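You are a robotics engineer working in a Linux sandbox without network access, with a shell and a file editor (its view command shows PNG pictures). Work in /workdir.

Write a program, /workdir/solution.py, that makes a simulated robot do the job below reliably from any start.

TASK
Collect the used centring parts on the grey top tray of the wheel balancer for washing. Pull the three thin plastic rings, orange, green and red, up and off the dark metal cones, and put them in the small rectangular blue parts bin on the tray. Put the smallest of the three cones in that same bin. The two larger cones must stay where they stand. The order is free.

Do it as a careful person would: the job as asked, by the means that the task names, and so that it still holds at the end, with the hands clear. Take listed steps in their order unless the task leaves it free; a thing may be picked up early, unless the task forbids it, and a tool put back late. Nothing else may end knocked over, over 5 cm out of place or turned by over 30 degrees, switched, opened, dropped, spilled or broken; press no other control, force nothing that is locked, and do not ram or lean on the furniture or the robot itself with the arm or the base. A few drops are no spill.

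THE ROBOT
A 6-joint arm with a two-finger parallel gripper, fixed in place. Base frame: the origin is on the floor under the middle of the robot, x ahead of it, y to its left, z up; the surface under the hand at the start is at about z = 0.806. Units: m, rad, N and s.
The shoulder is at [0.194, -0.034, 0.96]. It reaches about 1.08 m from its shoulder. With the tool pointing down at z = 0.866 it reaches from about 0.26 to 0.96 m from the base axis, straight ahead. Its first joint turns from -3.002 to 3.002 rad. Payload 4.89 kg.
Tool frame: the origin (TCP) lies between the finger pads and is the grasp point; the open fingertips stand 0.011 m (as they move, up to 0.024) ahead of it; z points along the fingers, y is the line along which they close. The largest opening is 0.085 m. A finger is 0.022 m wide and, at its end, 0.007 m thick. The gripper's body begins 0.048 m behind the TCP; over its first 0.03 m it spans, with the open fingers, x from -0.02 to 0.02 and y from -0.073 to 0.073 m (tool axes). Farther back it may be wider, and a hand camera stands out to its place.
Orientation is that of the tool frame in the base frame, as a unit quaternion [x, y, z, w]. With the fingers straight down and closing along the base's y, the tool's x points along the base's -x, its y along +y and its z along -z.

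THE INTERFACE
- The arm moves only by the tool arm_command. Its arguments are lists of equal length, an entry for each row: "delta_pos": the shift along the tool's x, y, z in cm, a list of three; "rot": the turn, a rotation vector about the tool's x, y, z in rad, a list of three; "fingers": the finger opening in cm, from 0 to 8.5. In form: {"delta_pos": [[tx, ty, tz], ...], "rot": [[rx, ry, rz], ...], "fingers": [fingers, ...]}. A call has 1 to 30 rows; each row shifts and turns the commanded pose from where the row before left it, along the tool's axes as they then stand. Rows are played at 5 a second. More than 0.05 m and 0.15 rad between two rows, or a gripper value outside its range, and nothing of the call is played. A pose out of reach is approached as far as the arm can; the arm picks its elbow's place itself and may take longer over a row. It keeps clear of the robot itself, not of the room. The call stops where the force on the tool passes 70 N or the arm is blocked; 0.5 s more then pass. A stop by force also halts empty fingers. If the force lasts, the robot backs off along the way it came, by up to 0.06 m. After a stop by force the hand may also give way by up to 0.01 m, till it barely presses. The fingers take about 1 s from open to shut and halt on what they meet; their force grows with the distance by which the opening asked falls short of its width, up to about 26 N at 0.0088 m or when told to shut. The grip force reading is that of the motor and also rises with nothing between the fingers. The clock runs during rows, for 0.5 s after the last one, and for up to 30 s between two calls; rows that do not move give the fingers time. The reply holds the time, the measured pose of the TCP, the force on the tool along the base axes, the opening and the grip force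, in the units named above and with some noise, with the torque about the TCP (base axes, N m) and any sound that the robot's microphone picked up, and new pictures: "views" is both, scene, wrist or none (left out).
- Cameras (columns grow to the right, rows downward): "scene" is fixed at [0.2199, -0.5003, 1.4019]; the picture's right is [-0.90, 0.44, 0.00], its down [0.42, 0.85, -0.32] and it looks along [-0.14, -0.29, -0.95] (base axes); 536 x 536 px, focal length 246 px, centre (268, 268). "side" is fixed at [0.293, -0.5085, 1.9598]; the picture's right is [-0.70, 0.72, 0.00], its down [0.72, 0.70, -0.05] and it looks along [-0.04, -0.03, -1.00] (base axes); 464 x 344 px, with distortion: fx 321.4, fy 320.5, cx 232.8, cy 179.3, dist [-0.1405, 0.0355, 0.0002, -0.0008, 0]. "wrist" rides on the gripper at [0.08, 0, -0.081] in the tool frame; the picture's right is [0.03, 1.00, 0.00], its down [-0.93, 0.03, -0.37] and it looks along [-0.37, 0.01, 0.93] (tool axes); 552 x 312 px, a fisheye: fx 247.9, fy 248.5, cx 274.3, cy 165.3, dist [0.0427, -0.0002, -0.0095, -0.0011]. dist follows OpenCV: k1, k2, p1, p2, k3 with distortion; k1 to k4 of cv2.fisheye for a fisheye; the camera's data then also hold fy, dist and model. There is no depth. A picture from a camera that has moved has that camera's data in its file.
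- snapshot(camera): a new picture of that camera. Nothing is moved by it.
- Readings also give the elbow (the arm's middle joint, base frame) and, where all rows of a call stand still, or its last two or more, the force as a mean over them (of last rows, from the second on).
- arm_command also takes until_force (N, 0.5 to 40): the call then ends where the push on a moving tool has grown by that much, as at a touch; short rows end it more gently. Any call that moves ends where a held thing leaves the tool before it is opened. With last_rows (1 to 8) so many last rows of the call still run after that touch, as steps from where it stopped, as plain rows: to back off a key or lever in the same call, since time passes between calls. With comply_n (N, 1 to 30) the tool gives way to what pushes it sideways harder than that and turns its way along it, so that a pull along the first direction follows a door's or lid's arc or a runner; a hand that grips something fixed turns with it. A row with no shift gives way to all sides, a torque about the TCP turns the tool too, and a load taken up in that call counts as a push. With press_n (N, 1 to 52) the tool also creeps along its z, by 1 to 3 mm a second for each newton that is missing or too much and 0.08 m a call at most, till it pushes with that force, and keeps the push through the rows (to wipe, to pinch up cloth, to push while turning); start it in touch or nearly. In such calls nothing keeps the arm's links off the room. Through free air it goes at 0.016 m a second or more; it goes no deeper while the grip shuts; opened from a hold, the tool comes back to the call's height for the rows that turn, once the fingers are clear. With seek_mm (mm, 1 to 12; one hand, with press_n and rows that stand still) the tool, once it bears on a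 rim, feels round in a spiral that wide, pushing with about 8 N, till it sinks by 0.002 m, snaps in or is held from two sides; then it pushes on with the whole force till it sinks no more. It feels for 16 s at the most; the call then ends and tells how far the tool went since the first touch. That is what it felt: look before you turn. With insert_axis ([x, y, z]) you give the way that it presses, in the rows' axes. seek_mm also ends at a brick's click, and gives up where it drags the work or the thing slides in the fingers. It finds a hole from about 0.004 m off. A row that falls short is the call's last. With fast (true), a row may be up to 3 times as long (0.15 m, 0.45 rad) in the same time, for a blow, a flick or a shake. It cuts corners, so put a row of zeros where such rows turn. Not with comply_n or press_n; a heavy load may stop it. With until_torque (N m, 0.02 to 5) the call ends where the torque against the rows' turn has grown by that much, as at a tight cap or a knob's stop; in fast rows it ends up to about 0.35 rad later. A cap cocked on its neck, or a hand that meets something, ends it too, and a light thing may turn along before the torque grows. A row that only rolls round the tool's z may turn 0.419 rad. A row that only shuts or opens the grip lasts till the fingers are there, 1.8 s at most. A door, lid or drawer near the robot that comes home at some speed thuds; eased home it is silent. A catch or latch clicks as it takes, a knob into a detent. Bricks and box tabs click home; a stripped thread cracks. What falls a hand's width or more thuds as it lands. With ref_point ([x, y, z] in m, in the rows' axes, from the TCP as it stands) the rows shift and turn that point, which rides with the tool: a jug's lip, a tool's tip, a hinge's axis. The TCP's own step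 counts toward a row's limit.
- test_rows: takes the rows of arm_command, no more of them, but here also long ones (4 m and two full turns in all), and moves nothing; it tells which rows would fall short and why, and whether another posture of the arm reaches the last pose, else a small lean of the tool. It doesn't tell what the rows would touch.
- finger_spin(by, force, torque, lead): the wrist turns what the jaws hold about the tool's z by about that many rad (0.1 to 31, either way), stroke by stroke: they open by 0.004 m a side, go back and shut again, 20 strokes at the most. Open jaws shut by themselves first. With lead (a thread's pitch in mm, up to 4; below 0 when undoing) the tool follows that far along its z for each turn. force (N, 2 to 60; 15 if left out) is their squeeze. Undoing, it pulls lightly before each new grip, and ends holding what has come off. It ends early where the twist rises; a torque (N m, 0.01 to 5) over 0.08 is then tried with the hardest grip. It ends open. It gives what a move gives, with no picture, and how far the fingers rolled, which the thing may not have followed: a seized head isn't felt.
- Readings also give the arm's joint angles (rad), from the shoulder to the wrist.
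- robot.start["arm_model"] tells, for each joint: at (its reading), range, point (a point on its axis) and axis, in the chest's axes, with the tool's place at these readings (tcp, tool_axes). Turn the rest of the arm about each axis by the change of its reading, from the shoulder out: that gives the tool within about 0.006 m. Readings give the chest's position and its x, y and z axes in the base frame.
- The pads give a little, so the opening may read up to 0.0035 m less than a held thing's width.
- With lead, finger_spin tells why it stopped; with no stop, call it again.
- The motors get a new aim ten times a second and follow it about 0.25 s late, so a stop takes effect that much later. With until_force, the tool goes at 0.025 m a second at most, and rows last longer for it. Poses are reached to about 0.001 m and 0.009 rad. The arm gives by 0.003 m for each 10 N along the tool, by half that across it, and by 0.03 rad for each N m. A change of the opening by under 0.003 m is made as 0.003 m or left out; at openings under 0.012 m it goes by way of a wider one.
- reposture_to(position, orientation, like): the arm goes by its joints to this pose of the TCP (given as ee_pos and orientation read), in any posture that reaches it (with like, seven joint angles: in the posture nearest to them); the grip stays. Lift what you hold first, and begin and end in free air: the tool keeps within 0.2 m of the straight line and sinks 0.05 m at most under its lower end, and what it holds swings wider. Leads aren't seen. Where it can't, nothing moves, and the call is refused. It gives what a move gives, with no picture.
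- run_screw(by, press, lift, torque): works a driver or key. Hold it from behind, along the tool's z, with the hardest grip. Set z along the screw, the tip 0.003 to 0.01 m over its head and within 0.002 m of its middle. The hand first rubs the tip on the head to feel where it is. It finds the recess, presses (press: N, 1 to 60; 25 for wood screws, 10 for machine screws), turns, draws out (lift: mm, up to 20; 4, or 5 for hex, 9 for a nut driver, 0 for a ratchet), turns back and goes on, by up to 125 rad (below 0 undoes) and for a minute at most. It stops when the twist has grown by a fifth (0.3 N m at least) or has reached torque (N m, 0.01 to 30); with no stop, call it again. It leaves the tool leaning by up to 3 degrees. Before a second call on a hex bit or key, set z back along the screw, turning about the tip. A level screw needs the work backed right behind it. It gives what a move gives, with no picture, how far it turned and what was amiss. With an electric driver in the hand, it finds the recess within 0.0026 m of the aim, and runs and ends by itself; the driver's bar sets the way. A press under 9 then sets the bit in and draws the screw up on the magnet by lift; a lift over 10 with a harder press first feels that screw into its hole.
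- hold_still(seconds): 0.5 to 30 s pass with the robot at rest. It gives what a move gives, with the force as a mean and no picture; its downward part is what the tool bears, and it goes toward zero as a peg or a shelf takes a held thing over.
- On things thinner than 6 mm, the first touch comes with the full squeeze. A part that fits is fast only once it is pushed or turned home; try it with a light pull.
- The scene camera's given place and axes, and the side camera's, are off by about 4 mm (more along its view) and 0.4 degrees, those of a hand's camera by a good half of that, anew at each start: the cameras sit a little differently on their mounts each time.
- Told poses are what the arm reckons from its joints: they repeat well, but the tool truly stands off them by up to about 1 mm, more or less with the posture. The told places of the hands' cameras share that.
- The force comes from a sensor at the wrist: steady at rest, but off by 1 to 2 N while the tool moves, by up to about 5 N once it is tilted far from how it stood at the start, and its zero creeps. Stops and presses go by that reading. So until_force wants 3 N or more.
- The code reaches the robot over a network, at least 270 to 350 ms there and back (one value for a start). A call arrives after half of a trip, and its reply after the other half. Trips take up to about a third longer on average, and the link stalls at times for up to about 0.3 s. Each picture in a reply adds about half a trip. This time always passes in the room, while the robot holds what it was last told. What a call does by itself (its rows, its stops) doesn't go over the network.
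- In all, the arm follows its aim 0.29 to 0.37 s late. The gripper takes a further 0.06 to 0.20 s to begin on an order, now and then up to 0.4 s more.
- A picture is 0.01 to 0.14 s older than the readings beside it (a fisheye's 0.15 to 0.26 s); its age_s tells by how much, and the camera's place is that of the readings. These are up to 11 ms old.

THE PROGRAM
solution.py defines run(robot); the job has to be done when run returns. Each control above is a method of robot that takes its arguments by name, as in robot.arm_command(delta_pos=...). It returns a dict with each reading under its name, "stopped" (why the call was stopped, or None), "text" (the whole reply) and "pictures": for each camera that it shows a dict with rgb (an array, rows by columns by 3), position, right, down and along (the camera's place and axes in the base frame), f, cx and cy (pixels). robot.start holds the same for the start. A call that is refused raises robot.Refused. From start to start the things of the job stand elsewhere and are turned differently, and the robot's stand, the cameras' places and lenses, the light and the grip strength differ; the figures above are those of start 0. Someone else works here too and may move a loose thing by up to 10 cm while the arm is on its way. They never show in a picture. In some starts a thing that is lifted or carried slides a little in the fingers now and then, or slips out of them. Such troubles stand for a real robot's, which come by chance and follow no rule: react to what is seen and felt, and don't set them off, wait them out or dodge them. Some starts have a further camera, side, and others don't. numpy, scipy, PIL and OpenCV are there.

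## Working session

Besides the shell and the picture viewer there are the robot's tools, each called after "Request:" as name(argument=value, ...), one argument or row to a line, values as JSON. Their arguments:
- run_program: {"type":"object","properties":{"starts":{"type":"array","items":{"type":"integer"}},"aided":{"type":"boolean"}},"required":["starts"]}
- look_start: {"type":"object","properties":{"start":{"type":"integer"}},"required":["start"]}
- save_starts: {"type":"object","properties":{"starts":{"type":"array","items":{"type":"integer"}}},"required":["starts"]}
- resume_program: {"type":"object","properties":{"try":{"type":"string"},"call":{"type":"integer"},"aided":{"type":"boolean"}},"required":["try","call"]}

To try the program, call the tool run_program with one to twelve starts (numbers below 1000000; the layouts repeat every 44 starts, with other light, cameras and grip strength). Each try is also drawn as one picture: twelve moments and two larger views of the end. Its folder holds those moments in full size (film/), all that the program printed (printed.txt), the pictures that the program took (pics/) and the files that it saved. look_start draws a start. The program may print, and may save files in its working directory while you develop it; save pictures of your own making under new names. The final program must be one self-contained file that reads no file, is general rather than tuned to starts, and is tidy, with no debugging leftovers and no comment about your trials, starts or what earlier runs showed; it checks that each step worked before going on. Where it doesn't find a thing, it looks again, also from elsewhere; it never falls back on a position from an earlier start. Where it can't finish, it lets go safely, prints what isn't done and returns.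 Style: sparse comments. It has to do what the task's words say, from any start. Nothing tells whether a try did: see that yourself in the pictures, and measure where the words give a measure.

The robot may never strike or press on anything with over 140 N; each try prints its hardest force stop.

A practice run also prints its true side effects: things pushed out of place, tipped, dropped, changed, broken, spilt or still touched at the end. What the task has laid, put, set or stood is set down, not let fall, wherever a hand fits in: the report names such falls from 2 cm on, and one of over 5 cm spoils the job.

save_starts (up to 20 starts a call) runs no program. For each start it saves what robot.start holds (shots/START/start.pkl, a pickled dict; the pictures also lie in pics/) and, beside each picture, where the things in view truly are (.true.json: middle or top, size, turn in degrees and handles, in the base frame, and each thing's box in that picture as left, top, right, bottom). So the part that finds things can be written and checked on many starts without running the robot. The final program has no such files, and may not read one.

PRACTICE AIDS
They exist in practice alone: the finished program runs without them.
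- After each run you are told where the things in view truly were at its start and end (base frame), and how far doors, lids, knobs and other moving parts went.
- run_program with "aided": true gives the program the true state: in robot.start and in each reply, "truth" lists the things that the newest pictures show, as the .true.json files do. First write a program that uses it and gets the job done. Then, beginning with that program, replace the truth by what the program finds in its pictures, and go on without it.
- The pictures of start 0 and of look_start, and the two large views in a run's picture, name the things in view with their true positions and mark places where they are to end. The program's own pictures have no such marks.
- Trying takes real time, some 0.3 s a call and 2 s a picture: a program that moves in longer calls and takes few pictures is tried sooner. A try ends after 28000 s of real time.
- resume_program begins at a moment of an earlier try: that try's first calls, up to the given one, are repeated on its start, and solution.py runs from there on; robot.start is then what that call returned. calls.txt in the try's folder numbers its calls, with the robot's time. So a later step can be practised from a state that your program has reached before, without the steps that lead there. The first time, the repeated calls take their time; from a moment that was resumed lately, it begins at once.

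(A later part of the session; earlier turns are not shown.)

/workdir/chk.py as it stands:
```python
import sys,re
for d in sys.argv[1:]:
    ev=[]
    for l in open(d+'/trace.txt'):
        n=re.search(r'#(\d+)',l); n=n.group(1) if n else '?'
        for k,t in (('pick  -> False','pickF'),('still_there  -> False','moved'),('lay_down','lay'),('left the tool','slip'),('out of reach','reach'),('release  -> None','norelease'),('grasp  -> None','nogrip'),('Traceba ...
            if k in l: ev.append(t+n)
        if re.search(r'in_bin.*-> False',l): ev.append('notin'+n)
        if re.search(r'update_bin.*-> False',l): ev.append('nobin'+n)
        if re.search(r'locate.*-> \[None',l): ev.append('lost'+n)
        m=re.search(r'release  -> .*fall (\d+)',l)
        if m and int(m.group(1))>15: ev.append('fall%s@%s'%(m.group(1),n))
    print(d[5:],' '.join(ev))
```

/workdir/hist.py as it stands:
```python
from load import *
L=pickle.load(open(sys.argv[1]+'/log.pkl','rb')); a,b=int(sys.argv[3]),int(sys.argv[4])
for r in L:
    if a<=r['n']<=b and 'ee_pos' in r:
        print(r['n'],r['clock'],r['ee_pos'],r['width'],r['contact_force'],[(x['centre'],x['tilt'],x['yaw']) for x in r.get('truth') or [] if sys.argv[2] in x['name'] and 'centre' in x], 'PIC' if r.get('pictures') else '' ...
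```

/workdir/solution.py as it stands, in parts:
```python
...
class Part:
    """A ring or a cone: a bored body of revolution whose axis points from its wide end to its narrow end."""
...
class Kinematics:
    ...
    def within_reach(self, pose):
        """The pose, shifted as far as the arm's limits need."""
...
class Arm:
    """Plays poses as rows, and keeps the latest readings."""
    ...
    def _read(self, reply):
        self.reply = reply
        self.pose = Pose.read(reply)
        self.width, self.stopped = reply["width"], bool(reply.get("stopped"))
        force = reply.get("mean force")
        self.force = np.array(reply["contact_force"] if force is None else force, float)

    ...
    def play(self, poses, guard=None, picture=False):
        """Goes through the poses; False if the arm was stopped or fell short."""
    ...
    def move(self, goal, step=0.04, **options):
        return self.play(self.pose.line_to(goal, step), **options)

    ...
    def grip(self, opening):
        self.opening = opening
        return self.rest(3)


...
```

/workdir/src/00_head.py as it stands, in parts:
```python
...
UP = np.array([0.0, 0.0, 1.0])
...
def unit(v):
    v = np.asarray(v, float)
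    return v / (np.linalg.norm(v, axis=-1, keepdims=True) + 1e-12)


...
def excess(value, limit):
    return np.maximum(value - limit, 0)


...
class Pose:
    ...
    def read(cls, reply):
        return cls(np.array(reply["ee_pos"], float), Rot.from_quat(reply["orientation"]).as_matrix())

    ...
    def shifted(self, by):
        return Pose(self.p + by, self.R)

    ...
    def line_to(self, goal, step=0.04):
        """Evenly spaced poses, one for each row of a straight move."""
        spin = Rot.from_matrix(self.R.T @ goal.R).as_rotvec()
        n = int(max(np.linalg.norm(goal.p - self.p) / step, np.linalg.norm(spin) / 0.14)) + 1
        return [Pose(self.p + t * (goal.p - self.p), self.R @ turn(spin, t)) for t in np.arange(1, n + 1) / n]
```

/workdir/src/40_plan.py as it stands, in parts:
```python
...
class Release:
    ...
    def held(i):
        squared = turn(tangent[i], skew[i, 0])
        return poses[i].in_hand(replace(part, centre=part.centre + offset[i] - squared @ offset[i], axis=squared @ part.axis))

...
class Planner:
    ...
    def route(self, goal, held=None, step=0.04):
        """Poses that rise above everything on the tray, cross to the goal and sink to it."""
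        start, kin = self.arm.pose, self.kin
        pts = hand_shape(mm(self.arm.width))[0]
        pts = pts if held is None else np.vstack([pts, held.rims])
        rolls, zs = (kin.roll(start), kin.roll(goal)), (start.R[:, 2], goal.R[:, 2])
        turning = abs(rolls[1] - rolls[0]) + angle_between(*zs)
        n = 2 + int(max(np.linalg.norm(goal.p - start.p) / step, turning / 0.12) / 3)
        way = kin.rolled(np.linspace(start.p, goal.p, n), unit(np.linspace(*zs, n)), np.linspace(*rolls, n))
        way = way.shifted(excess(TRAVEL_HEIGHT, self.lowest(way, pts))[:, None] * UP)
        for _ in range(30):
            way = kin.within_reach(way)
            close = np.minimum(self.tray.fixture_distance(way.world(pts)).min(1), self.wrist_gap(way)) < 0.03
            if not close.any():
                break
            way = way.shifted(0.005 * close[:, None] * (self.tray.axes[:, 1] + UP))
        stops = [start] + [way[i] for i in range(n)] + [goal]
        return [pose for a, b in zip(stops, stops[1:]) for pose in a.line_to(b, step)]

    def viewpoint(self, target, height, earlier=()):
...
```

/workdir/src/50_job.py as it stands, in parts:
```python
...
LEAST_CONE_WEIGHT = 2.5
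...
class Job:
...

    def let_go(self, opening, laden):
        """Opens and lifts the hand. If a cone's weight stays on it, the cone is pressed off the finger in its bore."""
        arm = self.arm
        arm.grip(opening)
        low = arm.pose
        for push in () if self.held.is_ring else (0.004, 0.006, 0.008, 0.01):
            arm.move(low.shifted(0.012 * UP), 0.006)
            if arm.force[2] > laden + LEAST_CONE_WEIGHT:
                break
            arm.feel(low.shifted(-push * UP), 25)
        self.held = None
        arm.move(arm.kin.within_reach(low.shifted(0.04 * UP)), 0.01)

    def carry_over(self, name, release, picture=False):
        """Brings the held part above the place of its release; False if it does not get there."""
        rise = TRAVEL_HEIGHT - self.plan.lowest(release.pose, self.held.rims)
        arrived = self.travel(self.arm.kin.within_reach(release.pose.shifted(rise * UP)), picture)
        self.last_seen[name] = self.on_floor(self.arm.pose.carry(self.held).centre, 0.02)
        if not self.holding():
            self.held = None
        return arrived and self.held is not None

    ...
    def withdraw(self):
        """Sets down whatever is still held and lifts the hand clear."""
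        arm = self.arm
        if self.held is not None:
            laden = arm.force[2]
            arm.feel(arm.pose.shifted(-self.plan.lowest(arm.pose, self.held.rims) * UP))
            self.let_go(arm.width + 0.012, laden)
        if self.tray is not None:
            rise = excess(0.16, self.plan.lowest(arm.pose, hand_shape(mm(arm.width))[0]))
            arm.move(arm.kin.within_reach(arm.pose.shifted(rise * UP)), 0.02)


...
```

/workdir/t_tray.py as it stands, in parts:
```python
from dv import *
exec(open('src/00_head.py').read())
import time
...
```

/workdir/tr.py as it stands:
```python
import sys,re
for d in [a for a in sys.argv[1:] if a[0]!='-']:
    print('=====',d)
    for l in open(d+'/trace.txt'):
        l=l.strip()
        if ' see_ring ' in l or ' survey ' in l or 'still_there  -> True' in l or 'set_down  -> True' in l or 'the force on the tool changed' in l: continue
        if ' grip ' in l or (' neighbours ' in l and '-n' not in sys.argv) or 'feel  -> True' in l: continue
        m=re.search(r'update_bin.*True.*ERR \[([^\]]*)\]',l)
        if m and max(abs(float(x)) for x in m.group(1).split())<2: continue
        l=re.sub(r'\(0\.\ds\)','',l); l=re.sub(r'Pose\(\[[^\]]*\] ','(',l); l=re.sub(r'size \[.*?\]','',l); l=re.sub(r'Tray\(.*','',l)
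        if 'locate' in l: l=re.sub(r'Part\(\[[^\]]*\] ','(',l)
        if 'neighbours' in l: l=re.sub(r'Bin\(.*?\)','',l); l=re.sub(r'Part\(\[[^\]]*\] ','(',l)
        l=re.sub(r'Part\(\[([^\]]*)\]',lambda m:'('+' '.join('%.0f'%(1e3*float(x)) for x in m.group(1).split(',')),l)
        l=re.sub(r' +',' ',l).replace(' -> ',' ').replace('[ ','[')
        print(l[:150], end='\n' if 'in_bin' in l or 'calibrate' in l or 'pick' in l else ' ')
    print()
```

Request:
run_program(
  starts=[22,23,24,25,26,27,28,29,30,32,33,34],
  aided=true,
)

```text
start 22: the program ran to its end; ended at 499 s after 142 calls; force stops 0; side effects: none; picture: runs/019_start22/film.png
truly, at the start (base frame, m): hub ring middle [0.446, -0.439, 0.831], turned 95.0 degrees; blue weight bin top [0.351, -0.901, 0.806], turned 4.0 degrees; hub ring middle [0.719, -0.6, 0.849], turned -42.0 degrees; hub ring middle [0.249, -0.7, 0.849], turned -71.0 degrees; blue weight bin middle [0.351, -0.901, 0.837], turned 4.0 degrees; eighty millimetre centring cone middle [0.254, -0.704, 0.824], turned -161.0 degrees; one hundred millimetre centring cone middle [0.443, -0.401, 0.824], turned 27.0 degrees; one hundred twenty millimetre centring cone middle [0.727, -0.596, 0.824], turned -116.0 degrees; wide wheel balancer distance arm middle [0.087, -0.355, 0.805], slid to -0.0 (shut 0.0, open 0.18)
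truly, at the end (base frame, m): hub ring middle [0.363, -0.876, 0.81], turned -104.0 degrees; blue weight bin top [0.355, -0.913, 0.806], turned 6.0 degrees; hub ring middle [0.35, -0.881, 0.817], turned 123.0 degrees; hub ring middle [0.344, -0.949, 0.81], turned 113.0 degrees; blue weight bin middle [0.355, -0.913, 0.837], turned 6.0 degrees; eighty millimetre centring cone middle [0.347, -0.899, 0.841], turned 76.0 degrees; one hundred millimetre centring cone middle [0.443, -0.4, 0.824], turned 28.0 degrees; one hundred twenty millimetre centring cone middle [0.727, -0.596, 0.824], turned -116.0 degrees; wide wheel balancer clamp switch middle [0.508, -1.024, 0.863], turned to -0.0 degrees (shut 0.0, open 90.0); wide wheel balancer stop button middle [0.637, -1.015, 0.883], slid to -0.0 (shut 0.0, open 0.004); wide wheel balancer start button middle [0.707, -1.006, 0.883], slid to -0.0 (shut 0.0, open 0.004)
truly, parts that move: wide wheel balancer distance arm slides from 0 (shut) to 180 (open) mm: -0 at the start, -0 to -0 on the way, -0 at the end; wide wheel balancer clamp switch turns from 0 (shut) to 90 (open) degrees: -0 at the start, -0 to -0 on the way, -0 at the end; wide wheel balancer stop button slides from 0 (shut) to 4 (open) mm: -0 at the start, -0 to -0 on the way, -0 at the end; wide wheel balancer start button slides from 0 (shut) to 4 (open) mm: -0 at the start, -0 to -0 on the way, -0 at the end; wide wheel balancer shaft turns from 0 (shut) to 360 (open) degrees: -0 at the start, -0 to -0 on the way, -0 at the end
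The three rings and the small cone are in the bin.

start 23: the program ran to its end; ended at 220 s after 69 calls; force stops 0; side effects: none; picture: runs/019_start23/film.png
truly, at the start (base frame, m): hub ring middle [0.388, -0.764, 0.807], turned -150.0 degrees; blue weight bin top [0.158, -0.754, 0.805], turned -77.0 degrees; hub ring middle [0.647, -0.396, 0.85], turned 22.0 degrees; hub ring middle [0.199, -0.536, 0.807], turned -76.0 degrees; blue weight bin middle [0.158, -0.754, 0.838], turned -77.0 degrees; eighty millimetre centring cone middle [0.222, -0.628, 0.824], turned 40.0 degrees; one hundred millimetre centring cone middle [0.359, -0.679, 0.824], turned 106.0 degrees; one hundred twenty millimetre centring cone middle [0.652, -0.393, 0.824], turned -51.0 degrees; wide wheel balancer distance arm middle [0.058, -0.312, 0.805], slid to -0.0 (shut 0.0, open 0.18)
truly, at the end (base frame, m): hub ring middle [0.198, -0.753, 0.81], turned 103.0 degrees; blue weight bin top [0.158, -0.754, 0.805], turned -77.0 degrees; hub ring middle [0.177, -0.748, 0.818], turned 65.0 degrees; hub ring middle [0.114, -0.748, 0.81], turned 30.0 degrees; blue weight bin middle [0.158, -0.754, 0.838], turned -77.0 degrees; eighty millimetre centring cone middle [0.173, -0.751, 0.844], turned 83.0 degrees; one hundred millimetre centring cone middle [0.359, -0.679, 0.824], turned 106.0 degrees; one hundred twenty millimetre centring cone middle [0.652, -0.393, 0.824], turned -51.0 degrees; wide wheel balancer shaft middle [-0.112, -0.664, 0.702], turned to -0.0 degrees (shut 0.0, open 360.0); wide wheel balancer clamp switch middle [0.358, -1.043, 0.862], turned to -0.0 degrees (shut 0.0, open 90.0)
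truly, parts that move: wide wheel balancer distance arm slides from 0 (shut) to 180 (open) mm: -0 at the start, -0 to -0 on the way, -0 at the end; wide wheel balancer shaft turns from 0 (shut) to 360 (open) degrees: -0 at the start, -0 to -0 on the way, -0 at the end; wide wheel balancer clamp switch turns from 0 (shut) to 90 (open) degrees: -0 at the start, -0 to -0 on the way, -0 at the end; wide wheel balancer stop button slides from 0 (shut) to 4 (open) mm: -0 at the start, -0 to -0 on the way, -0 at the end
The three rings and the small cone are in the bin.

start 24: the program ran to its end; ended at 271 s after 88 calls; force stops 0; side effects: none; picture: runs/019_start24/film.png
truly, at the start (base frame, m): hub ring middle [0.458, -0.403, 0.807], turned 49.0 degrees; blue weight bin top [0.112, -0.864, 0.805], turned -22.0 degrees; hub ring middle [0.578, -0.36, 0.814], turned 23.0 degrees; hub ring middle [0.14, -0.594, 0.807], turned 132.0 degrees; blue weight bin middle [0.112, -0.864, 0.837], turned -22.0 degrees; eighty millimetre centring cone middle [0.121, -0.524, 0.823], turned -177.0 degrees; one hundred millimetre centring cone middle [0.387, -0.348, 0.823], turned -18.0 degrees; one hundred twenty millimetre centring cone middle [0.66, -0.374, 0.823], turned -109.0 degrees
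truly, at the end (base frame, m): hub ring middle [0.129, -0.833, 0.809], turned 53.0 degrees; blue weight bin top [0.112, -0.864, 0.805], turned -22.0 degrees; hub ring middle [0.117, -0.848, 0.82], turned -133.0 degrees; hub ring middle [0.086, -0.899, 0.809], turned -49.0 degrees; blue weight bin middle [0.112, -0.864, 0.837], turned -22.0 degrees; eighty millimetre centring cone middle [0.12, -0.845, 0.846], turned -139.0 degrees; one hundred millimetre centring cone middle [0.387, -0.348, 0.823], turned -18.0 degrees; one hundred twenty millimetre centring cone middle [0.661, -0.374, 0.823], turned -108.0 degrees; wide wheel balancer clamp switch middle [0.324, -1.057, 0.862], turned to -0.0 degrees (shut 0.0, open 90.0); wide wheel balancer stop button middle [0.453, -1.069, 0.882], slid to -0.0 (shut 0.0, open 0.004); wide wheel balancer start button middle [0.523, -1.073, 0.882], slid to -0.0 (shut 0.0, open 0.004)
truly, parts that move: wide wheel balancer distance arm slides from 0 (shut) to 180 (open) mm: -0 at the start, -0 to -0 on the way, -0 at the end; wide wheel balancer clamp switch turns from 0 (shut) to 90 (open) degrees: -0 at the start, -0 to -0 on the way, -0 at the end; wide wheel balancer stop button slides from 0 (shut) to 4 (open) mm: -0 at the start, -0 to -0 on the way, -0 at the end; wide wheel balancer start button slides from 0 (shut) to 4 (open) mm: -0 at the start, -0 to -0 on the way, -0 at the end; wide wheel balancer shaft turns from 0 (shut) to 360 (open) degrees: -0 at the start, -0 to -0 on the way, -0 at the end
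The three rings and the small cone are in the bin.

start 25: the program ran to its end; ended at 237 s after 77 calls; force stops 0; side effects: none; picture: runs/019_start25/film.png
truly, at the start (base frame, m): hub ring middle [0.511, 0.476, 0.817], turned 74.0 degrees; blue weight bin top [0.768, 0.293, 0.815], turned 167.0 degrees; hub ring middle [0.427, 0.696, 0.817], turned -50.0 degrees; hub ring middle [0.579, 0.32, 0.817], turned 142.0 degrees; blue weight bin middle [0.768, 0.293, 0.848], turned 167.0 degrees; eighty millimetre centring cone middle [0.518, 0.226, 0.833], turned 103.0 degrees; one hundred millimetre centring cone middle [0.428, 0.526, 0.833], turned -10.0 degrees; one hundred twenty millimetre centring cone middle [0.472, 0.773, 0.833], turned -155.0 degrees; wide wheel balancer distance arm middle [0.356, 0.146, 0.814], slid to -0.0 (shut 0.0, open 0.18)
truly, at the end (base frame, m): hub ring middle [0.752, 0.262, 0.819], turned 26.0 degrees; blue weight bin top [0.768, 0.293, 0.815], turned 167.0 degrees; hub ring middle [0.772, 0.27, 0.827], turned -96.0 degrees; hub ring middle [0.789, 0.33, 0.819], turned -153.0 degrees; blue weight bin middle [0.768, 0.293, 0.848], turned 167.0 degrees; eighty millimetre centring cone middle [0.772, 0.28, 0.853], turned 123.0 degrees; one hundred millimetre centring cone middle [0.428, 0.526, 0.833], turned -10.0 degrees; one hundred twenty millimetre centring cone middle [0.472, 0.773, 0.833], turned -155.0 degrees; wide wheel balancer clamp switch middle [1.069, 0.485, 0.872], turned to -0.0 degrees (shut 0.0, open 90.0); wide wheel balancer shaft middle [0.716, -0.005, 0.712], turned to -0.0 degrees (shut 0.0, open 360.0)
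truly, parts that move: wide wheel balancer distance arm slides from 0 (shut) to 180 (open) mm: -0 at the start, -0 to -0 on the way, -0 at the end; wide wheel balancer shaft turns from 0 (shut) to 360 (open) degrees: -0 at the start, -0 to -0 on the way, -0 at the end; wide wheel balancer clamp switch turns from 0 (shut) to 90 (open) degrees: -0 at the start, -0 to -0 on the way, -0 at the end; wide wheel balancer stop button slides from 0 (shut) to 4 (open) mm: -0 at the start, -0 to -0 on the way, -0 at the end
The three rings and the small cone are in the bin.

start 26: the program ran to its end; ended at 228 s after 72 calls; force stops 0; side effects: none; picture: runs/019_start26/film.png
truly, at the start (base frame, m): hub ring middle [0.478, -0.413, 0.831], turned 98.0 degrees; blue weight bin top [0.238, -0.605, 0.808], turned -8.0 degrees; hub ring middle [0.798, -0.418, 0.854], turned 145.0 degrees; hub ring middle [0.24, -0.436, 0.81], turned -22.0 degrees; blue weight bin middle [0.238, -0.605, 0.841], turned -8.0 degrees; eighty millimetre centring cone middle [0.325, -0.41, 0.827], turned 145.0 degrees; one hundred millimetre centring cone middle [0.447, -0.443, 0.827], turned -26.0 degrees; one hundred twenty millimetre centring cone middle [0.805, -0.434, 0.827], turned 76.0 degrees
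truly, at the end (base frame, m): hub ring middle [0.253, -0.569, 0.813], turned 44.0 degrees; hub ring middle [0.238, -0.581, 0.822], turned 154.0 degrees; hub ring middle [0.214, -0.646, 0.813], turned -151.0 degrees; blue weight bin middle [0.238, -0.605, 0.841], turned -8.0 degrees; eighty millimetre centring cone middle [0.237, -0.592, 0.848], turned -42.0 degrees; one hundred millimetre centring cone middle [0.447, -0.443, 0.827], turned -26.0 degrees; one hundred twenty millimetre centring cone middle [0.805, -0.434, 0.827], turned 76.0 degrees; wide wheel balancer distance arm middle [0.099, -0.307, 0.808], slid to -0.0 (shut 0.0, open 0.18); wide wheel balancer shaft middle [-0.014, -0.681, 0.705], turned to -0.0 degrees (shut 0.0, open 360.0)
truly, parts that move: wide wheel balancer distance arm slides from 0 (shut) to 180 (open) mm: -0 at the start, -0 to -0 on the way, -0 at the end; wide wheel balancer shaft turns from 0 (shut) to 360 (open) degrees: -0 at the start, -0 to -0 on the way, -0 at the end; wide wheel balancer clamp switch turns from 0 (shut) to 90 (open) degrees: -0 at the start, -0 to -0 on the way, -0 at the end; wide wheel balancer stop button slides from 0 (shut) to 4 (open) mm: -0 at the start, -0 to -0 on the way, -0 at the end; wide wheel balancer start button slides from 0 (shut) to 4 (open) mm: -0 at the start, -0 to -0 on the way, -0 at the end
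The three rings and the small cone are in the bin.

start 27: the program ran to its end; ended at 232 s after 70 calls; force stops 0; side effects: none; picture: runs/019_start27/film.png
truly, at the start (base frame, m): hub ring middle [0.483, -0.627, 0.831], turned 50.0 degrees; blue weight bin top [0.185, -0.966, 0.81], turned -91.0 degrees; hub ring middle [0.609, -0.505, 0.831], turned -121.0 degrees; hub ring middle [0.247, -0.827, 0.812], turned 103.0 degrees; blue weight bin middle [0.185, -0.966, 0.841], turned -91.0 degrees; eighty millimetre centring cone middle [0.17, -0.839, 0.828], turned -15.0 degrees; one hundred millimetre centring cone middle [0.456, -0.577, 0.828], turned -65.0 degrees; one hundred twenty millimetre centring cone middle [0.665, -0.489, 0.828], turned -155.0 degrees
truly, at the end (base frame, m): hub ring middle [0.217, -0.971, 0.815], turned -1.0 degrees; hub ring middle [0.188, -0.959, 0.825], turned -29.0 degrees; hub ring middle [0.146, -0.971, 0.815], turned -36.0 degrees; blue weight bin middle [0.183, -0.966, 0.841], turned -91.0 degrees; eighty millimetre centring cone middle [0.179, -0.961, 0.851], turned 62.0 degrees; one hundred millimetre centring cone middle [0.456, -0.577, 0.828], turned -65.0 degrees; one hundred twenty millimetre centring cone middle [0.665, -0.489, 0.828], turned -155.0 degrees; wide wheel balancer clamp switch middle [0.36, -1.04, 0.867], turned to -0.0 degrees (shut 0.0, open 90.0); wide wheel balancer stop button middle [0.49, -1.046, 0.887], slid to -0.0 (shut 0.0, open 0.004); wide wheel balancer start button middle [0.56, -1.045, 0.887], slid to -0.0 (shut 0.0, open 0.004)
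truly, parts that move: wide wheel balancer distance arm slides from 0 (shut) to 180 (open) mm: -0 at the start, -0 to -0 on the way, -0 at the end; wide wheel balancer clamp switch turns from 0 (shut) to 90 (open) degrees: -0 at the start, -0 to -0 on the way, -0 at the end; wide wheel balancer stop button slides from 0 (shut) to 4 (open) mm: -0 at the start, -0 to -0 on the way, -0 at the end; wide wheel balancer start button slides from 0 (shut) to 4 (open) mm: -0 at the start, -0 to -0 on the way, -0 at the end; wide wheel balancer shaft turns from 0 (shut) to 360 (open) degrees: -0 at the start, -0 to -0 on the way, -0 at the end
The three rings and the small cone are in the bin.

start 28: the program ran to its end; ended at 243 s after 77 calls; force stops 0; side effects: none; picture: runs/019_start28/film.png
truly, at the start (base frame, m): hub ring middle [0.534, -0.743, 0.86], turned 110.0 degrees; blue weight bin top [0.111, -0.827, 0.816], turned 137.0 degrees; hub ring middle [0.689, -0.527, 0.86], turned 110.0 degrees; hub ring middle [0.051, -0.517, 0.818], turned -26.0 degrees; blue weight bin middle [0.111, -0.827, 0.848], turned 137.0 degrees; eighty millimetre centring cone middle [0.062, -0.611, 0.834], turned -50.0 degrees; one hundred millimetre centring cone middle [0.534, -0.738, 0.834], turned 37.0 degrees; one hundred twenty millimetre centring cone middle [0.688, -0.527, 0.834], turned 39.0 degrees; wide wheel balancer distance arm middle [-0.021, -0.343, 0.816], slid to -0.0 (shut 0.0, open 0.18)
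truly, at the end (base frame, m): hub ring middle [0.074, -0.847, 0.82], turned 47.0 degrees; blue weight bin top [0.111, -0.827, 0.816], turned 137.0 degrees; hub ring middle [0.087, -0.843, 0.828], turned -157.0 degrees; hub ring middle [0.158, -0.802, 0.82], turned 85.0 degrees; blue weight bin middle [0.111, -0.827, 0.848], turned 137.0 degrees; eighty millimetre centring cone middle [0.109, -0.833, 0.849], turned -40.0 degrees; one hundred millimetre centring cone middle [0.534, -0.738, 0.834], turned 37.0 degrees; one hundred twenty millimetre centring cone middle [0.688, -0.527, 0.834], turned 39.0 degrees; wide wheel balancer stop button middle [0.408, -1.088, 0.893], slid to -0.0 (shut 0.0, open 0.004); wide wheel balancer start button middle [0.478, -1.091, 0.893], slid to -0.0 (shut 0.0, open 0.004); wide wheel balancer clamp switch middle [0.278, -1.074, 0.873], turned to -0.0 degrees (shut 0.0, open 90.0)
truly, parts that move: wide wheel balancer distance arm slides from 0 (shut) to 180 (open) mm: -0 at the start, -0 to -0 on the way, -0 at the end; wide wheel balancer shaft turns from 0 (shut) to 360 (open) degrees: -0 at the start, -0 to -0 on the way, -0 at the end; wide wheel balancer clamp switch turns from 0 (shut) to 90 (open) degrees: -0 at the start, -0 to -0 on the way, -0 at the end; wide wheel balancer stop button slides from 0 (shut) to 4 (open) mm: -0 at the start, -0 to -0 on the way, -0 at the end; wide wheel balancer start button slides from 0 (shut) to 4 (open) mm: -0 at the start, -0 to -0 on the way, -0 at the end
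The three rings and the small cone are in the bin.

start 29: the program ran to its end; ended at 215 s after 68 calls; force stops 0; side effects: none; picture: runs/019_start29/film.png
truly, at the start (base frame, m): hub ring middle [0.413, -0.639, 0.807], turned -13.0 degrees; blue weight bin top [0.192, -0.79, 0.805], turned 129.0 degrees; hub ring middle [0.685, -0.425, 0.851], turned -151.0 degrees; hub ring middle [0.223, -0.637, 0.807], turned -179.0 degrees; blue weight bin middle [0.192, -0.79, 0.839], turned 129.0 degrees; eighty millimetre centring cone middle [0.156, -0.591, 0.824], turned -157.0 degrees; one hundred millimetre centring cone middle [0.502, -0.608, 0.824], turned 113.0 degrees; one hundred twenty millimetre centring cone middle [0.696, -0.43, 0.824], turned 136.0 degrees
truly, at the end (base frame, m): hub ring middle [0.159, -0.806, 0.81], turned -163.0 degrees; hub ring middle [0.17, -0.801, 0.821], turned 162.0 degrees; hub ring middle [0.235, -0.769, 0.81], turned 108.0 degrees; blue weight bin middle [0.194, -0.789, 0.839], turned 129.0 degrees; eighty millimetre centring cone middle [0.175, -0.804, 0.848], turned -147.0 degrees; one hundred millimetre centring cone middle [0.502, -0.608, 0.824], turned 113.0 degrees; one hundred twenty millimetre centring cone middle [0.696, -0.43, 0.824], turned 136.0 degrees; wide wheel balancer clamp switch middle [0.409, -1.09, 0.862], turned to -0.0 degrees (shut 0.0, open 90.0); wide wheel balancer shaft middle [-0.089, -0.749, 0.702], turned to -0.0 degrees (shut 0.0, open 360.0)
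truly, parts that move: wide wheel balancer distance arm slides from 0 (shut) to 180 (open) mm: -0 at the start, -0 to -0 on the way, -0 at the end; wide wheel balancer clamp switch turns from 0 (shut) to 90 (open) degrees: -0 at the start, -0 to -0 on the way, -0 at the end; wide wheel balancer shaft turns from 0 (shut) to 360 (open) degrees: -0 at the start, -0 to -0 on the way, -0 at the end; wide wheel balancer stop button slides from 0 (shut) to 4 (open) mm: -0 at the start, -0 to -0 on the way, -0 at the end
The three rings and the small cone are in the bin.

start 30: the program ran to its end; ended at 226 s after 74 calls; force stops 0; side effects: none; picture: runs/019_start30/film.png
truly, at the start (base frame, m): hub ring middle [0.388, -0.537, 0.839], turned 154.0 degrees; blue weight bin top [0.078, -0.903, 0.819], turned 5.0 degrees; hub ring middle [0.6, -0.701, 0.862], turned -23.0 degrees; hub ring middle [0.121, -0.607, 0.862], turned 58.0 degrees; blue weight bin middle [0.078, -0.903, 0.851], turned 5.0 degrees; eighty millimetre centring cone middle [0.114, -0.61, 0.837], turned -17.0 degrees; one hundred millimetre centring cone middle [0.402, -0.582, 0.837], turned 93.0 degrees; one hundred twenty millimetre centring cone middle [0.608, -0.703, 0.837], turned -105.0 degrees; wide wheel balancer distance arm middle [-0.03, -0.398, 0.819], slid to -0.0 (shut 0.0, open 0.18)
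truly, at the end (base frame, m): hub ring middle [0.077, -0.867, 0.823], turned -146.0 degrees; blue weight bin top [0.077, -0.899, 0.819], turned 5.0 degrees; hub ring middle [0.073, -0.874, 0.832], turned 100.0 degrees; hub ring middle [0.064, -0.944, 0.823], turned 39.0 degrees; blue weight bin middle [0.077, -0.899, 0.851], turned 5.0 degrees; eighty millimetre centring cone middle [0.07, -0.893, 0.854], turned -86.0 degrees; one hundred millimetre centring cone middle [0.402, -0.582, 0.837], turned 93.0 degrees; one hundred twenty millimetre centring cone middle [0.608, -0.703, 0.837], turned -105.0 degrees; wide wheel balancer clamp switch middle [0.249, -1.137, 0.876], turned to -0.0 degrees (shut 0.0, open 90.0); wide wheel balancer shaft middle [-0.21, -0.745, 0.716], turned to -0.0 degrees (shut 0.0, open 360.0)
truly, parts that move: wide wheel balancer distance arm slides from 0 (shut) to 180 (open) mm: -0 at the start, -0 to -0 on the way, -0 at the end; wide wheel balancer shaft turns from 0 (shut) to 360 (open) degrees: -0 at the start, -0 to -0 on the way, -0 at the end; wide wheel balancer clamp switch turns from 0 (shut) to 90 (open) degrees: -0 at the start, -0 to -0 on the way, -0 at the end; wide wheel balancer stop button slides from 0 (shut) to 4 (open) mm: -0 at the start, -0 to -0 on the way, -0 at the end; wide wheel balancer start button slides from 0 (shut) to 4 (open) mm: -0 at the start, -0 to -0 on the way, -0 at the end
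The three rings and the small cone are in the bin.

start 32: the program ran to its end; ended at 229 s after 70 calls; force stops 0; side effects: none; picture: runs/019_start32/film.png
truly, at the start (base frame, m): hub ring middle [0.509, -0.63, 0.864], turned 130.0 degrees; blue weight bin top [0.23, -0.773, 0.82], turned -92.0 degrees; hub ring middle [0.66, -0.415, 0.864], turned 149.0 degrees; hub ring middle [0.102, -0.342, 0.822], turned 3.0 degrees; blue weight bin middle [0.23, -0.773, 0.852], turned -92.0 degrees; eighty millimetre centring cone middle [0.166, -0.329, 0.838], turned 99.0 degrees; one hundred millimetre centring cone middle [0.507, -0.628, 0.838], turned 26.0 degrees; one hundred twenty millimetre centring cone middle [0.664, -0.426, 0.838], turned 52.0 degrees; wide wheel balancer distance arm middle [0.046, -0.316, 0.82], slid to -0.0 (shut 0.0, open 0.18)
truly, at the end (base frame, m): hub ring middle [0.264, -0.786, 0.825], turned -89.0 degrees; blue weight bin top [0.23, -0.773, 0.82], turned -92.0 degrees; hub ring middle [0.192, -0.76, 0.825], turned -95.0 degrees; blue weight bin middle [0.23, -0.773, 0.852], turned -92.0 degrees; eighty millimetre centring cone middle [0.252, -0.776, 0.86], turned 7.0 degrees; one hundred millimetre centring cone middle [0.507, -0.628, 0.838], turned 26.0 degrees; one hundred twenty millimetre centring cone middle [0.664, -0.426, 0.838], turned 52.0 degrees; wide wheel balancer stop button middle [0.539, -1.019, 0.897], slid to -0.0 (shut 0.0, open 0.004); wide wheel balancer clamp switch middle [0.409, -1.017, 0.877], turned to -0.0 degrees (shut 0.0, open 90.0); wide wheel balancer start button middle [0.609, -1.017, 0.897], slid to -0.0 (shut 0.0, open 0.004)
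truly, parts that move: wide wheel balancer distance arm slides from 0 (shut) to 180 (open) mm: -0 at the start, -0 to -0 on the way, -0 at the end; wide wheel balancer shaft turns from 0 (shut) to 360 (open) degrees: -0 at the start, -0 to -0 on the way, -0 at the end; wide wheel balancer clamp switch turns from 0 (shut) to 90 (open) degrees: -0 at the start, -0 to -0 on the way, -0 at the end; wide wheel balancer stop button slides from 0 (shut) to 4 (open) mm: -0 at the start, -0 to -0 on the way, -0 at the end; wide wheel balancer start button slides from 0 (shut) to 4 (open) mm: -0 at the start, -0 to -0 on the way, -0 at the end
The three rings and the small cone are in the bin.

start 33: the program ran to its end; ended at 244 s after 80 calls; force stops 0; side effects: none; picture: runs/019_start33/film.png
truly, at the start (base frame, m): hub ring middle [0.388, -0.573, 0.863], turned -45.0 degrees; blue weight bin top [0.084, -0.673, 0.819], turned 33.0 degrees; hub ring middle [0.67, -0.436, 0.863], turned -97.0 degrees; hub ring middle [0.173, -0.383, 0.863], turned 35.0 degrees; blue weight bin middle [0.084, -0.673, 0.851], turned 33.0 degrees; eighty millimetre centring cone middle [0.167, -0.388, 0.837], turned -67.0 degrees; one hundred millimetre centring cone middle [0.383, -0.578, 0.837], turned -142.0 degrees; one hundred twenty millimetre centring cone middle [0.676, -0.429, 0.837], turned 166.0 degrees
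truly, at the end (base frame, m): hub ring middle [0.069, -0.641, 0.824], turned -94.0 degrees; blue weight bin top [0.084, -0.673, 0.819], turned 33.0 degrees; hub ring middle [0.07, -0.646, 0.831], turned -167.0 degrees; hub ring middle [0.091, -0.72, 0.824], turned -139.0 degrees; blue weight bin middle [0.084, -0.673, 0.851], turned 33.0 degrees; eighty millimetre centring cone middle [0.074, -0.666, 0.853], turned -44.0 degrees; one hundred millimetre centring cone middle [0.383, -0.578, 0.837], turned -142.0 degrees; one hundred twenty millimetre centring cone middle [0.676, -0.429, 0.837], turned 166.0 degrees; wide wheel balancer shaft middle [-0.188, -0.665, 0.716], turned to -0.0 degrees (shut 0.0, open 360.0); wide wheel balancer distance arm middle [-0.013, -0.316, 0.819], slid to -0.0 (shut 0.0, open 0.18)
truly, parts that move: wide wheel balancer distance arm slides from 0 (shut) to 180 (open) mm: -0 at the start, -0 to -0 on the way, -0 at the end; wide wheel balancer shaft turns from 0 (shut) to 360 (open) degrees: -0 at the start, -0 to -0 on the way, -0 at the end; wide wheel balancer clamp switch turns from 0 (shut) to 90 (open) degrees: -0 at the start, -0 to -0 on the way, -0 at the end
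The three rings and the small cone are in the bin.

start 34: the program ran to its end; ended at 300 s after 89 calls; force stops 0; side effects: none; picture: runs/019_start34/film.png
truly, at the start (base frame, m): hub ring middle [0.312, -0.628, 0.852], turned 23.0 degrees; blue weight bin top [0.078, -0.934, 0.806], turned 176.0 degrees; hub ring middle [0.533, -0.609, 0.828], turned -139.0 degrees; hub ring middle [0.049, -0.429, 0.808], turned 75.0 degrees; blue weight bin middle [0.078, -0.934, 0.839], turned 176.0 degrees; eighty millimetre centring cone middle [0.148, -0.418, 0.825], turned 53.0 degrees; one hundred millimetre centring cone middle [0.305, -0.634, 0.825], turned -57.0 degrees; one hundred twenty millimetre centring cone middle [0.538, -0.552, 0.825], turned 165.0 degrees; wide wheel balancer shaft middle [-0.207, -0.658, 0.703], turned to -0.0 degrees (shut 0.0, open 360.0)
truly, at the end (base frame, m): hub ring middle [0.072, -0.959, 0.811], turned 66.0 degrees; blue weight bin top [0.078, -0.934, 0.806], turned 176.0 degrees; hub ring middle [0.076, -0.963, 0.821], turned -158.0 degrees; hub ring middle [0.093, -0.895, 0.811], turned -88.0 degrees; blue weight bin middle [0.078, -0.934, 0.839], turned 176.0 degrees; eighty millimetre centring cone middle [0.079, -0.949, 0.845], turned -89.0 degrees; one hundred millimetre centring cone middle [0.305, -0.634, 0.825], turned -57.0 degrees; one hundred twenty millimetre centring cone middle [0.538, -0.552, 0.825], turned 165.0 degrees
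truly, parts that move: wide wheel balancer shaft turns from 0 (shut) to 360 (open) degrees: -0 at the start, -0 to -0 on the way, -0 at the end; wide wheel balancer distance arm slides from 0 (shut) to 180 (open) mm: -0 at the start, -0 to -0 on the way, -0 at the end; wide wheel balancer clamp switch turns from 0 (shut) to 90 (open) degrees: -0 at the start, -0 to -0 on the way, -0 at the end; wide wheel balancer stop button slides from 0 (shut) to 4 (open) mm: -0 at the start, -0 to -0 on the way, -0 at the end; wide wheel balancer start button slides from 0 (shut) to 4 (open) mm: -0 at the start, -0 to -0 on the way, -0 at the end
The three rings and the small cone are in the bin.
```

```bash
cd /workdir && python3 chk.py runs/019_*; python3 tr.py runs/019_start22 | tail -n +8 | cut -c1-900
```

```text
019_start22 nobin78 nobin81 nobin85 nobin90 nobin94 nobin98 notin106 slip120 lay121
019_start23 nobin25
019_start24 pickF31 slip52 pickF55
019_start25 pickF58
019_start26 nobin55
019_start27 
019_start28 slip19 slip58
019_start29 nobin52
019_start30 nobin10
019_start32 
019_start33 slip57
019_start34 slip61 slip70
#47 release Release((l12) fall 8)  #49 view_with_load V49 (4 28 22 t1 r37.1) w 0.0036 ERR [3.2 -2.3 -0.6] tilt 12  #49 release Release((l12) fall 7)  #53 set_down None  #54 in_bin [red ring] True (1 16 17 t0 r37.0)ERR [4.7 -5. 2.5] tilt 13 
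#58 locate [small cone] [(t0 r36.9) [V57 V58]] ERR [-0.5 -0.9 -0.5] tilt 0 (1.2s) #58 grasp Grasp((l0) o40 held (0 -25 18 t180 r36.9) c0.00)  #64 pick True w 0.0180 F [-0.54 -0.28 -5.11] 
#64 release Release((l6) fall 4)  #65 view_with_load V65 (0 -25 18 t180 r36.9) w 0.0180 ERR [0.4 -1.1 -0.4] tilt 6  #65 release Release((l6) fall 4)  #67 feel False off [-0.3 0.7 23.4]  #77 set_down None  #78 update_bin [[V78]] False Bin([0.351 -0.899 0.803] y4 s0.928) ERR [1.2 -3.9] 0.0  #81 update_bin [[V79 V81]] False Bin([0.351 -0.899 0.803] y4 s0.928) ERR [1.2 -3.9] 0.0  #85 update_bin [[V83 V85]] False Bin([0.351 -0.899 0.803] y4 s0.928) ERR [1.2 -3.9] 0.0  #90 update_bin [[V88 V90]] False Bin([0.351 -0.899 0.803] y4 s0.928) ERR [1.2 -3.9] 0.0  #94 update_bin [[V92 V94]] False Bin([0.351 -0.899 0.803] y4 s0.928) ERR [1.2 -3.9] 0.0  #98 update_bin [[V96 V98]] False Bin([0.351 -0.899 0.803] y4 s0.928) ERR [1.2 5.1] -3.0  #106 in_bin [small cone] False None (2.0s)
#113 locate [small cone] [(t109 r37.4) [V112 V113]] ERR [0. -1.5 0.4] tilt 111 (15.4s) #113 grasp Grasp((l19) o65 held (0 -0 34 t90 r37.4) c3.57)  #119 pick True w 0.0420 F [1.3 -0.59 -5.19] 
#119 release Release((l18) fall 8)  #120 STOP stopped in row 30: the held thing left the tool; the commanded pose is now the measured one [0.3279, -0.8267, 0.9653] [-0.9, -0.4, 0.2] #120 release Release((l30) fall 8)  #121 lay_down None  #125 locate [small cone] [(t0 r36.9) [V124 V125]] ERR [-0.4 -0.7 -0.6] tilt 0 (7.9s) #125 grasp Grasp((l0) o40 held (0 -25 18 t180 r36.9) c0.00)  #131 pick True w 0.0189 F [-0.71 -0.93 -4.82] 
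#131 release Release((l6) fall 4)  #132 view_with_load V132 (0 -25 18 t180 r36.9) w 0.0189 ERR [0.1 -1.8 0.1] tilt 6  #132 release Release((l12) fall 7)  #134 feel False off [-0.2 -0.2 20.6]  #137 set_down None  #138 in_bin [small cone] True (-2 18 43 t0 r37.4)ERR [4. 2.4 4.3] tilt 9 
```

```bash
cd /workdir && python3 hist.py runs/019_start22 eighty 64 80 | cut -c1-170; python3 hist.py runs/019_start22 eighty 96 104 | cut -c1-170
```

```text
64 216.5 [0.2531, -0.6801, 0.8719] 0.018 [-0.6, -0.2, -5.1] [([0.253, -0.703, 0.853], 0, -162.0)]  
65 220.7 [0.335, -0.8617, 0.9417] 0.018 [-1.0, 0.3, -4.9] [([0.35, -0.882, 0.926], 6, -128.0)] PIC 
66 222.9 [0.3341, -0.8618, 0.9417] 0.018 [-0.4, -0.1, -4.5] [([0.349, -0.882, 0.926], 6, -128.0)]  
67 228.9 [0.3343, -0.8612, 0.8638] 0.018 [-1.1, -0.4, -4.0] [([0.349, -0.881, 0.848], 6, -128.0)]  stopped in row 19: the force on the tool changed by as much 
68 230.8 [0.3349, -0.8619, 0.8622] 0.0284 [-0.7, -0.2, -4.1] [([0.353, -0.886, 0.847], 4, -128.0)]  
69 232.6 [0.3341, -0.8619, 0.874] 0.0284 [-0.5, -0.3, -5.1] [([0.352, -0.886, 0.859], 5, -128.0)]  
70 235.6 [0.3356, -0.8618, 0.8598] 0.0287 [-0.1, -0.8, -0.5] [([0.352, -0.884, 0.844], 3, -128.0)]  
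71 237.4 [0.3346, -0.8616, 0.8723] 0.0284 [-0.8, -0.3, -4.9] [([0.353, -0.886, 0.857], 5, -128.0)]  
72 240.6 [0.3344, -0.8625, 0.8595] 0.0287 [-1.2, -1.2, 3.3] [([0.351, -0.885, 0.844], 3, -128.0)]  
73 242.3 [0.3353, -0.8616, 0.8708] 0.0284 [-0.6, -0.2, -5.1] [([0.353, -0.886, 0.855], 5, -128.0)]  
74 245.5 [0.3354, -0.8626, 0.8604] 0.0287 [0.5, -2.7, 5.0] [([0.353, -0.886, 0.845], 3, -127.0)]  
75 247.2 [0.3347, -0.8608, 0.8676] 0.0284 [-0.4, 0.1, -4.7] [([0.353, -0.885, 0.852], 5, -127.0)]  
76 250.3 [0.3352, -0.8634, 0.8591] 0.0292 [0.0, -1.9, 6.1] [([0.352, -0.885, 0.843], 3, -127.0)]  
77 252.5 [0.3345, -0.861, 0.8961] 0.0284 [-0.5, -0.5, -4.9] [([0.352, -0.886, 0.881], 5, -127.0)]  
78 254.7 [0.3028, -0.8145, 0.9719] 0.0284 [-0.5, -0.6, -5.2] [([0.317, -0.839, 0.954], 1, -132.0)] PIC 
79 257.1 [0.2921, -0.8106, 1.0116] 0.0284 [-0.5, -0.6, -4.4] [([0.307, -0.836, 0.994], 1, -132.0)] PIC 
80 264.3 [0.3383, -0.8009, 1.0287] 0.0284 [-1.5, -0.3, -4.9] [([0.318, -0.778, 1.011], 11, 54.0)]  
96 317.1 [0.3076, -0.8072, 1.0128] 0.0284 [0.0, 0.1, -4.8] [([0.322, -0.832, 0.995], 1, -132.0)] PIC 
97 324.3 [0.3368, -0.795, 1.0303] 0.0284 [-0.8, -0.6, -0.3] [([0.204, -0.32, 0.831], 112, 33.0)]  
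98 326.0 [0.3383, -0.794, 1.0291] 0.0284 [-1.2, -0.7, 0.4] [([0.2, -0.321, 0.831], 111, 31.0)] PIC 
99 329.9 [0.6003, -0.5675, 1.0819] 0.0284 [0.1, -1.0, -0.7] [([0.2, -0.321, 0.831], 111, 31.0)] PIC 
100 332.7 [0.4742, -0.6577, 1.0821] 0.0284 [0.0, 0.0, -0.4] [([0.2, -0.321, 0.831], 111, 31.0)] PIC 
101 335.9 [0.3152, -0.8155, 1.011] 0.0284 [-0.5, -0.3, 0.1] [([0.2, -0.321, 0.831], 111, 31.0)] PIC 
102 343.0 [0.258, -0.8311, 1.0022] 0.0284 [-0.8, -0.6, 0.6] [([0.2, -0.321, 0.831], 111, 31.0)]  
103 346.0 [0.2435, -0.8348, 1.0012] 0.0284 [-0.9, -0.6, 0.1] [([0.2, -0.321, 0.831], 111, 31.0)] PIC 
104 349.2 [0.3019, -0.8205, 0.9715] 0.0284 [-0.7, -0.2, -0.2] [([0.2, -0.321, 0.831], 111, 31.0)] PIC 
```

```bash
cd /workdir && cat > dev/w1.py <<'E'
import numpy as np
def run(robot):
    from scipy.spatial.transform import Rotation as Rot
    R=Rot.from_quat(robot.start['orientation']).as_matrix()
    def mv(d,n,rot=(0,0,0),f=2.9,**k):
        d=(np.array(d)/10/n).tolist()
        r=robot.arm_command(delta_pos=[d]*n+[[0,0,0]]*1,rot=[(np.array(rot)/n).tolist()]*n+[[0,0,0]],fingers=[f]*(n+1),views='none',**k)
        c=[x for x in r.get('truth') or [] if 'eighty' in x['name']][0]
        b=[x for x in r.get('truth') or [] if 'bin' in x['name'] and 'centre' in x][0]
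        R=Rot.from_quat(r['orientation']).as_matrix()
        print(np.round(np.array(d)*10*n),r['ee_pos'],r['contact_force'],r['width'],(r['stopped'] or '')[:20],np.round(1e3*R.T@(np.array(c['centre'])-r['ee_pos']),1),c['tilt'],b['centre'])
    mv((0,0,0),1)
    mv((0,0,8),4)
    mv((0,-5,0),3)
    mv((0,0,-18),4)
    mv((0,5,0),2)
    mv((0,0,24),8)
    mv((0,-7,0),3)
    mv((0,0,-24),4)
E
cp dev/w1.py solution.py
```

```text
(no output)
```

Request:
resume_program(
  try="019_start22",
  call=68,
  aided=true,
)

```text
start 22: the program ran to its end; ended at 246 s after 8 calls; force stops 0; side effects: the hand isn't clear of centring cone; picture: runs/020_start22/film.png
truly, at the start (base frame, m): hub ring middle [0.446, -0.439, 0.831], turned 95.0 degrees; blue weight bin top [0.351, -0.901, 0.806], turned 4.0 degrees; hub ring middle [0.719, -0.6, 0.849], turned -42.0 degrees; hub ring middle [0.249, -0.7, 0.849], turned -71.0 degrees; blue weight bin middle [0.351, -0.901, 0.837], turned 4.0 degrees; eighty millimetre centring cone middle [0.254, -0.704, 0.824], turned -161.0 degrees; one hundred millimetre centring cone middle [0.443, -0.401, 0.824], turned 27.0 degrees; one hundred twenty millimetre centring cone middle [0.727, -0.596, 0.824], turned -116.0 degrees; wide wheel balancer distance arm middle [0.087, -0.355, 0.805], slid to -0.0 (shut 0.0, open 0.18)
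truly, at the end (base frame, m): hub ring middle [0.366, -0.863, 0.81], turned -105.0 degrees; blue weight bin top [0.353, -0.898, 0.806], turned 4.0 degrees; hub ring middle [0.352, -0.875, 0.817], turned 132.0 degrees; hub ring middle [0.342, -0.939, 0.81], turned 116.0 degrees; blue weight bin middle [0.353, -0.898, 0.837], turned 4.0 degrees; eighty millimetre centring cone middle [0.355, -0.886, 0.841], turned -131.0 degrees; one hundred millimetre centring cone middle [0.443, -0.4, 0.824], turned 28.0 degrees; one hundred twenty millimetre centring cone middle [0.727, -0.596, 0.824], turned -116.0 degrees; wide wheel balancer clamp switch middle [0.508, -1.024, 0.863], turned to -0.0 degrees (shut 0.0, open 90.0); wide wheel balancer stop button middle [0.637, -1.015, 0.883], slid to -0.0 (shut 0.0, open 0.004); wide wheel balancer start button middle [0.707, -1.006, 0.883], slid to -0.0 (shut 0.0, open 0.004); wide wheel balancer shaft middle [-0.02, -0.731, 0.703], turned to -0.0 degrees (shut 0.0, open 360.0)
truly, parts that move: wide wheel balancer distance arm slides from 0 (shut) to 180 (open) mm: -0 at the start, -0 to -0 on the way, -0 at the end; wide wheel balancer clamp switch turns from 0 (shut) to 90 (open) degrees: -0 at the start, -0 to -0 on the way, -0 at the end; wide wheel balancer stop button slides from 0 (shut) to 4 (open) mm: -0 at the start, -0 to -0 on the way, -0 at the end; wide wheel balancer start button slides from 0 (shut) to 4 (open) mm: -0 at the start, -0 to -0 on the way, -0 at the end; wide wheel balancer shaft turns from 0 (shut) to 360 (open) degrees: -0 at the start, -0 to -0 on the way, -0 at the end
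[0. 0. 0.] [0.335, -0.8619, 0.8623] [-0.7, -0.5, -4.1] 0.0284  [ -0.6 -28.6  17.9] 4 [0.352, -0.898, 0.837]
[0. 0. 8.] [0.3352, -0.8628, 0.8593] [-0.4, -0.1, 5.6] 0.0287  [  0.2 -25.6  17.9] 3 [0.352, -0.898, 0.837]
[ 0. -5.  0.] [0.3372, -0.8668, 0.8587] [-1.5, 0.0, 4.0] 0.0287  [ -0.3 -24.8  18.2] 5 [0.352, -0.898, 0.837]
[  0.   0. -18.] [0.336, -0.8663, 0.8742] [-0.5, -0.4, 0.8] 0.0284  [ -4.7 -21.3  35.6] 13 [0.352, -0.896, 0.837]
[0. 5. 0.] [0.334, -0.8621, 0.8742] [0.2, -1.0, 1.6] 0.0287  [ -3.7 -24.4  35.9] 13 [0.352, -0.896, 0.837]
[ 0.  0. 24.] [0.3349, -0.8625, 0.8558] [-1.2, -1.8, 12.1] 0.0284  [ -3.3 -24.9  17.1] 13 [0.352, -0.896, 0.837]
[ 0. -7.  0.] [0.3377, -0.867, 0.8549] [-2.9, 3.1, 11.0] 0.0287  [ -3.  -24.2  16.1] 12 [0.353, -0.898, 0.837]
[  0.   0. -24.] [0.3371, -0.867, 0.8745] [-1.0, -0.6, 0.2] 0.0284  [ -2.5 -22.6  35.9] 13 [0.353, -0.898, 0.837]
```

```bash
cd /workdir && python3 - <<'E'
p='src/00_head.py'; s=open(p).read()
s+='''
    def path_through(self, stops, step):
        return [pose for a, b in zip([self] + stops, stops) for pose in a.line_to(b, step)]
'''
open(p,'w').write(s)
p='src/40_plan.py'; s=open(p).read()
s=s.replace('''        stops = [start] + [way[i] for i in range(n)] + [goal]
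        return [pose for a, b in zip(stops, stops[1:]) for pose in a.line_to(b, step)]
''','''        return start.path_through([way[i] for i in range(n)] + [goal], step)
''')
open(p,'w').write(s)
p='src/50_job.py'; s=open(p).read()
a=s.index('    def let_go('); b=s.index('    def carry_over(')
s=s[:a]+'''    def shed_cone(self, laden):
        """True once the cone's weight is off the open hand; if it is wedged on the finger, it is rubbed off."""
        arm, low = self.arm, self.arm.pose
        lifted = low.shifted(0.012 * UP)
        inward = unit((low.R @ self.held.centre) * (1, 1, 0))
        for push in (0, 0.01, 0.014, 0.018, 0.018):
            pressed = low.shifted(-push * UP)
            arm.play(arm.pose.path_through([pressed, pressed.shifted(0.45 * push * inward), lifted], 0.004))
            if arm.force[2] > laden + LEAST_CONE_WEIGHT:
                return True
        return False

    def let_go(self, opening, laden):
        arm = self.arm
        arm.grip(opening)
        clear = arm.kin.within_reach(arm.pose.shifted(0.04 * UP))
        if self.held.is_ring or self.shed_cone(laden):
            self.held = None
            arm.move(clear, 0.01)
        else:
            arm.grip(0.0)

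'''+s[b:]
s=s.replace('''        if self.tray is not None:
            rise = excess(0.16''','''        if self.tray is not None and self.held is None:
            rise = excess(0.16''')
open(p,'w').write(s)
E
cat > dev/w2.py <<'E'
def run(robot):
    job=Job.__new__(Job); job.arm=Arm.__new__(Arm); a=job.arm; a.robot=robot; a._read(robot.start); a.opening=0.029
    job.held=Part(np.array([0,-0.025,0.018]),-UP,0.037,0.023,0.018,0.042)
    f=a.play
    def g(*x,**k):
        r=f(*x,**k); print(a.pose.p,a.force,[(x['centre'],x['tilt']) for x in a.reply['truth'] if 'eighty' in x['name']]); return r
    a.play=g
    print(job.shed_cone(-5.0))
E
cat src/*.py dev/w2.py > solution.py
```

```text
(no output)
```

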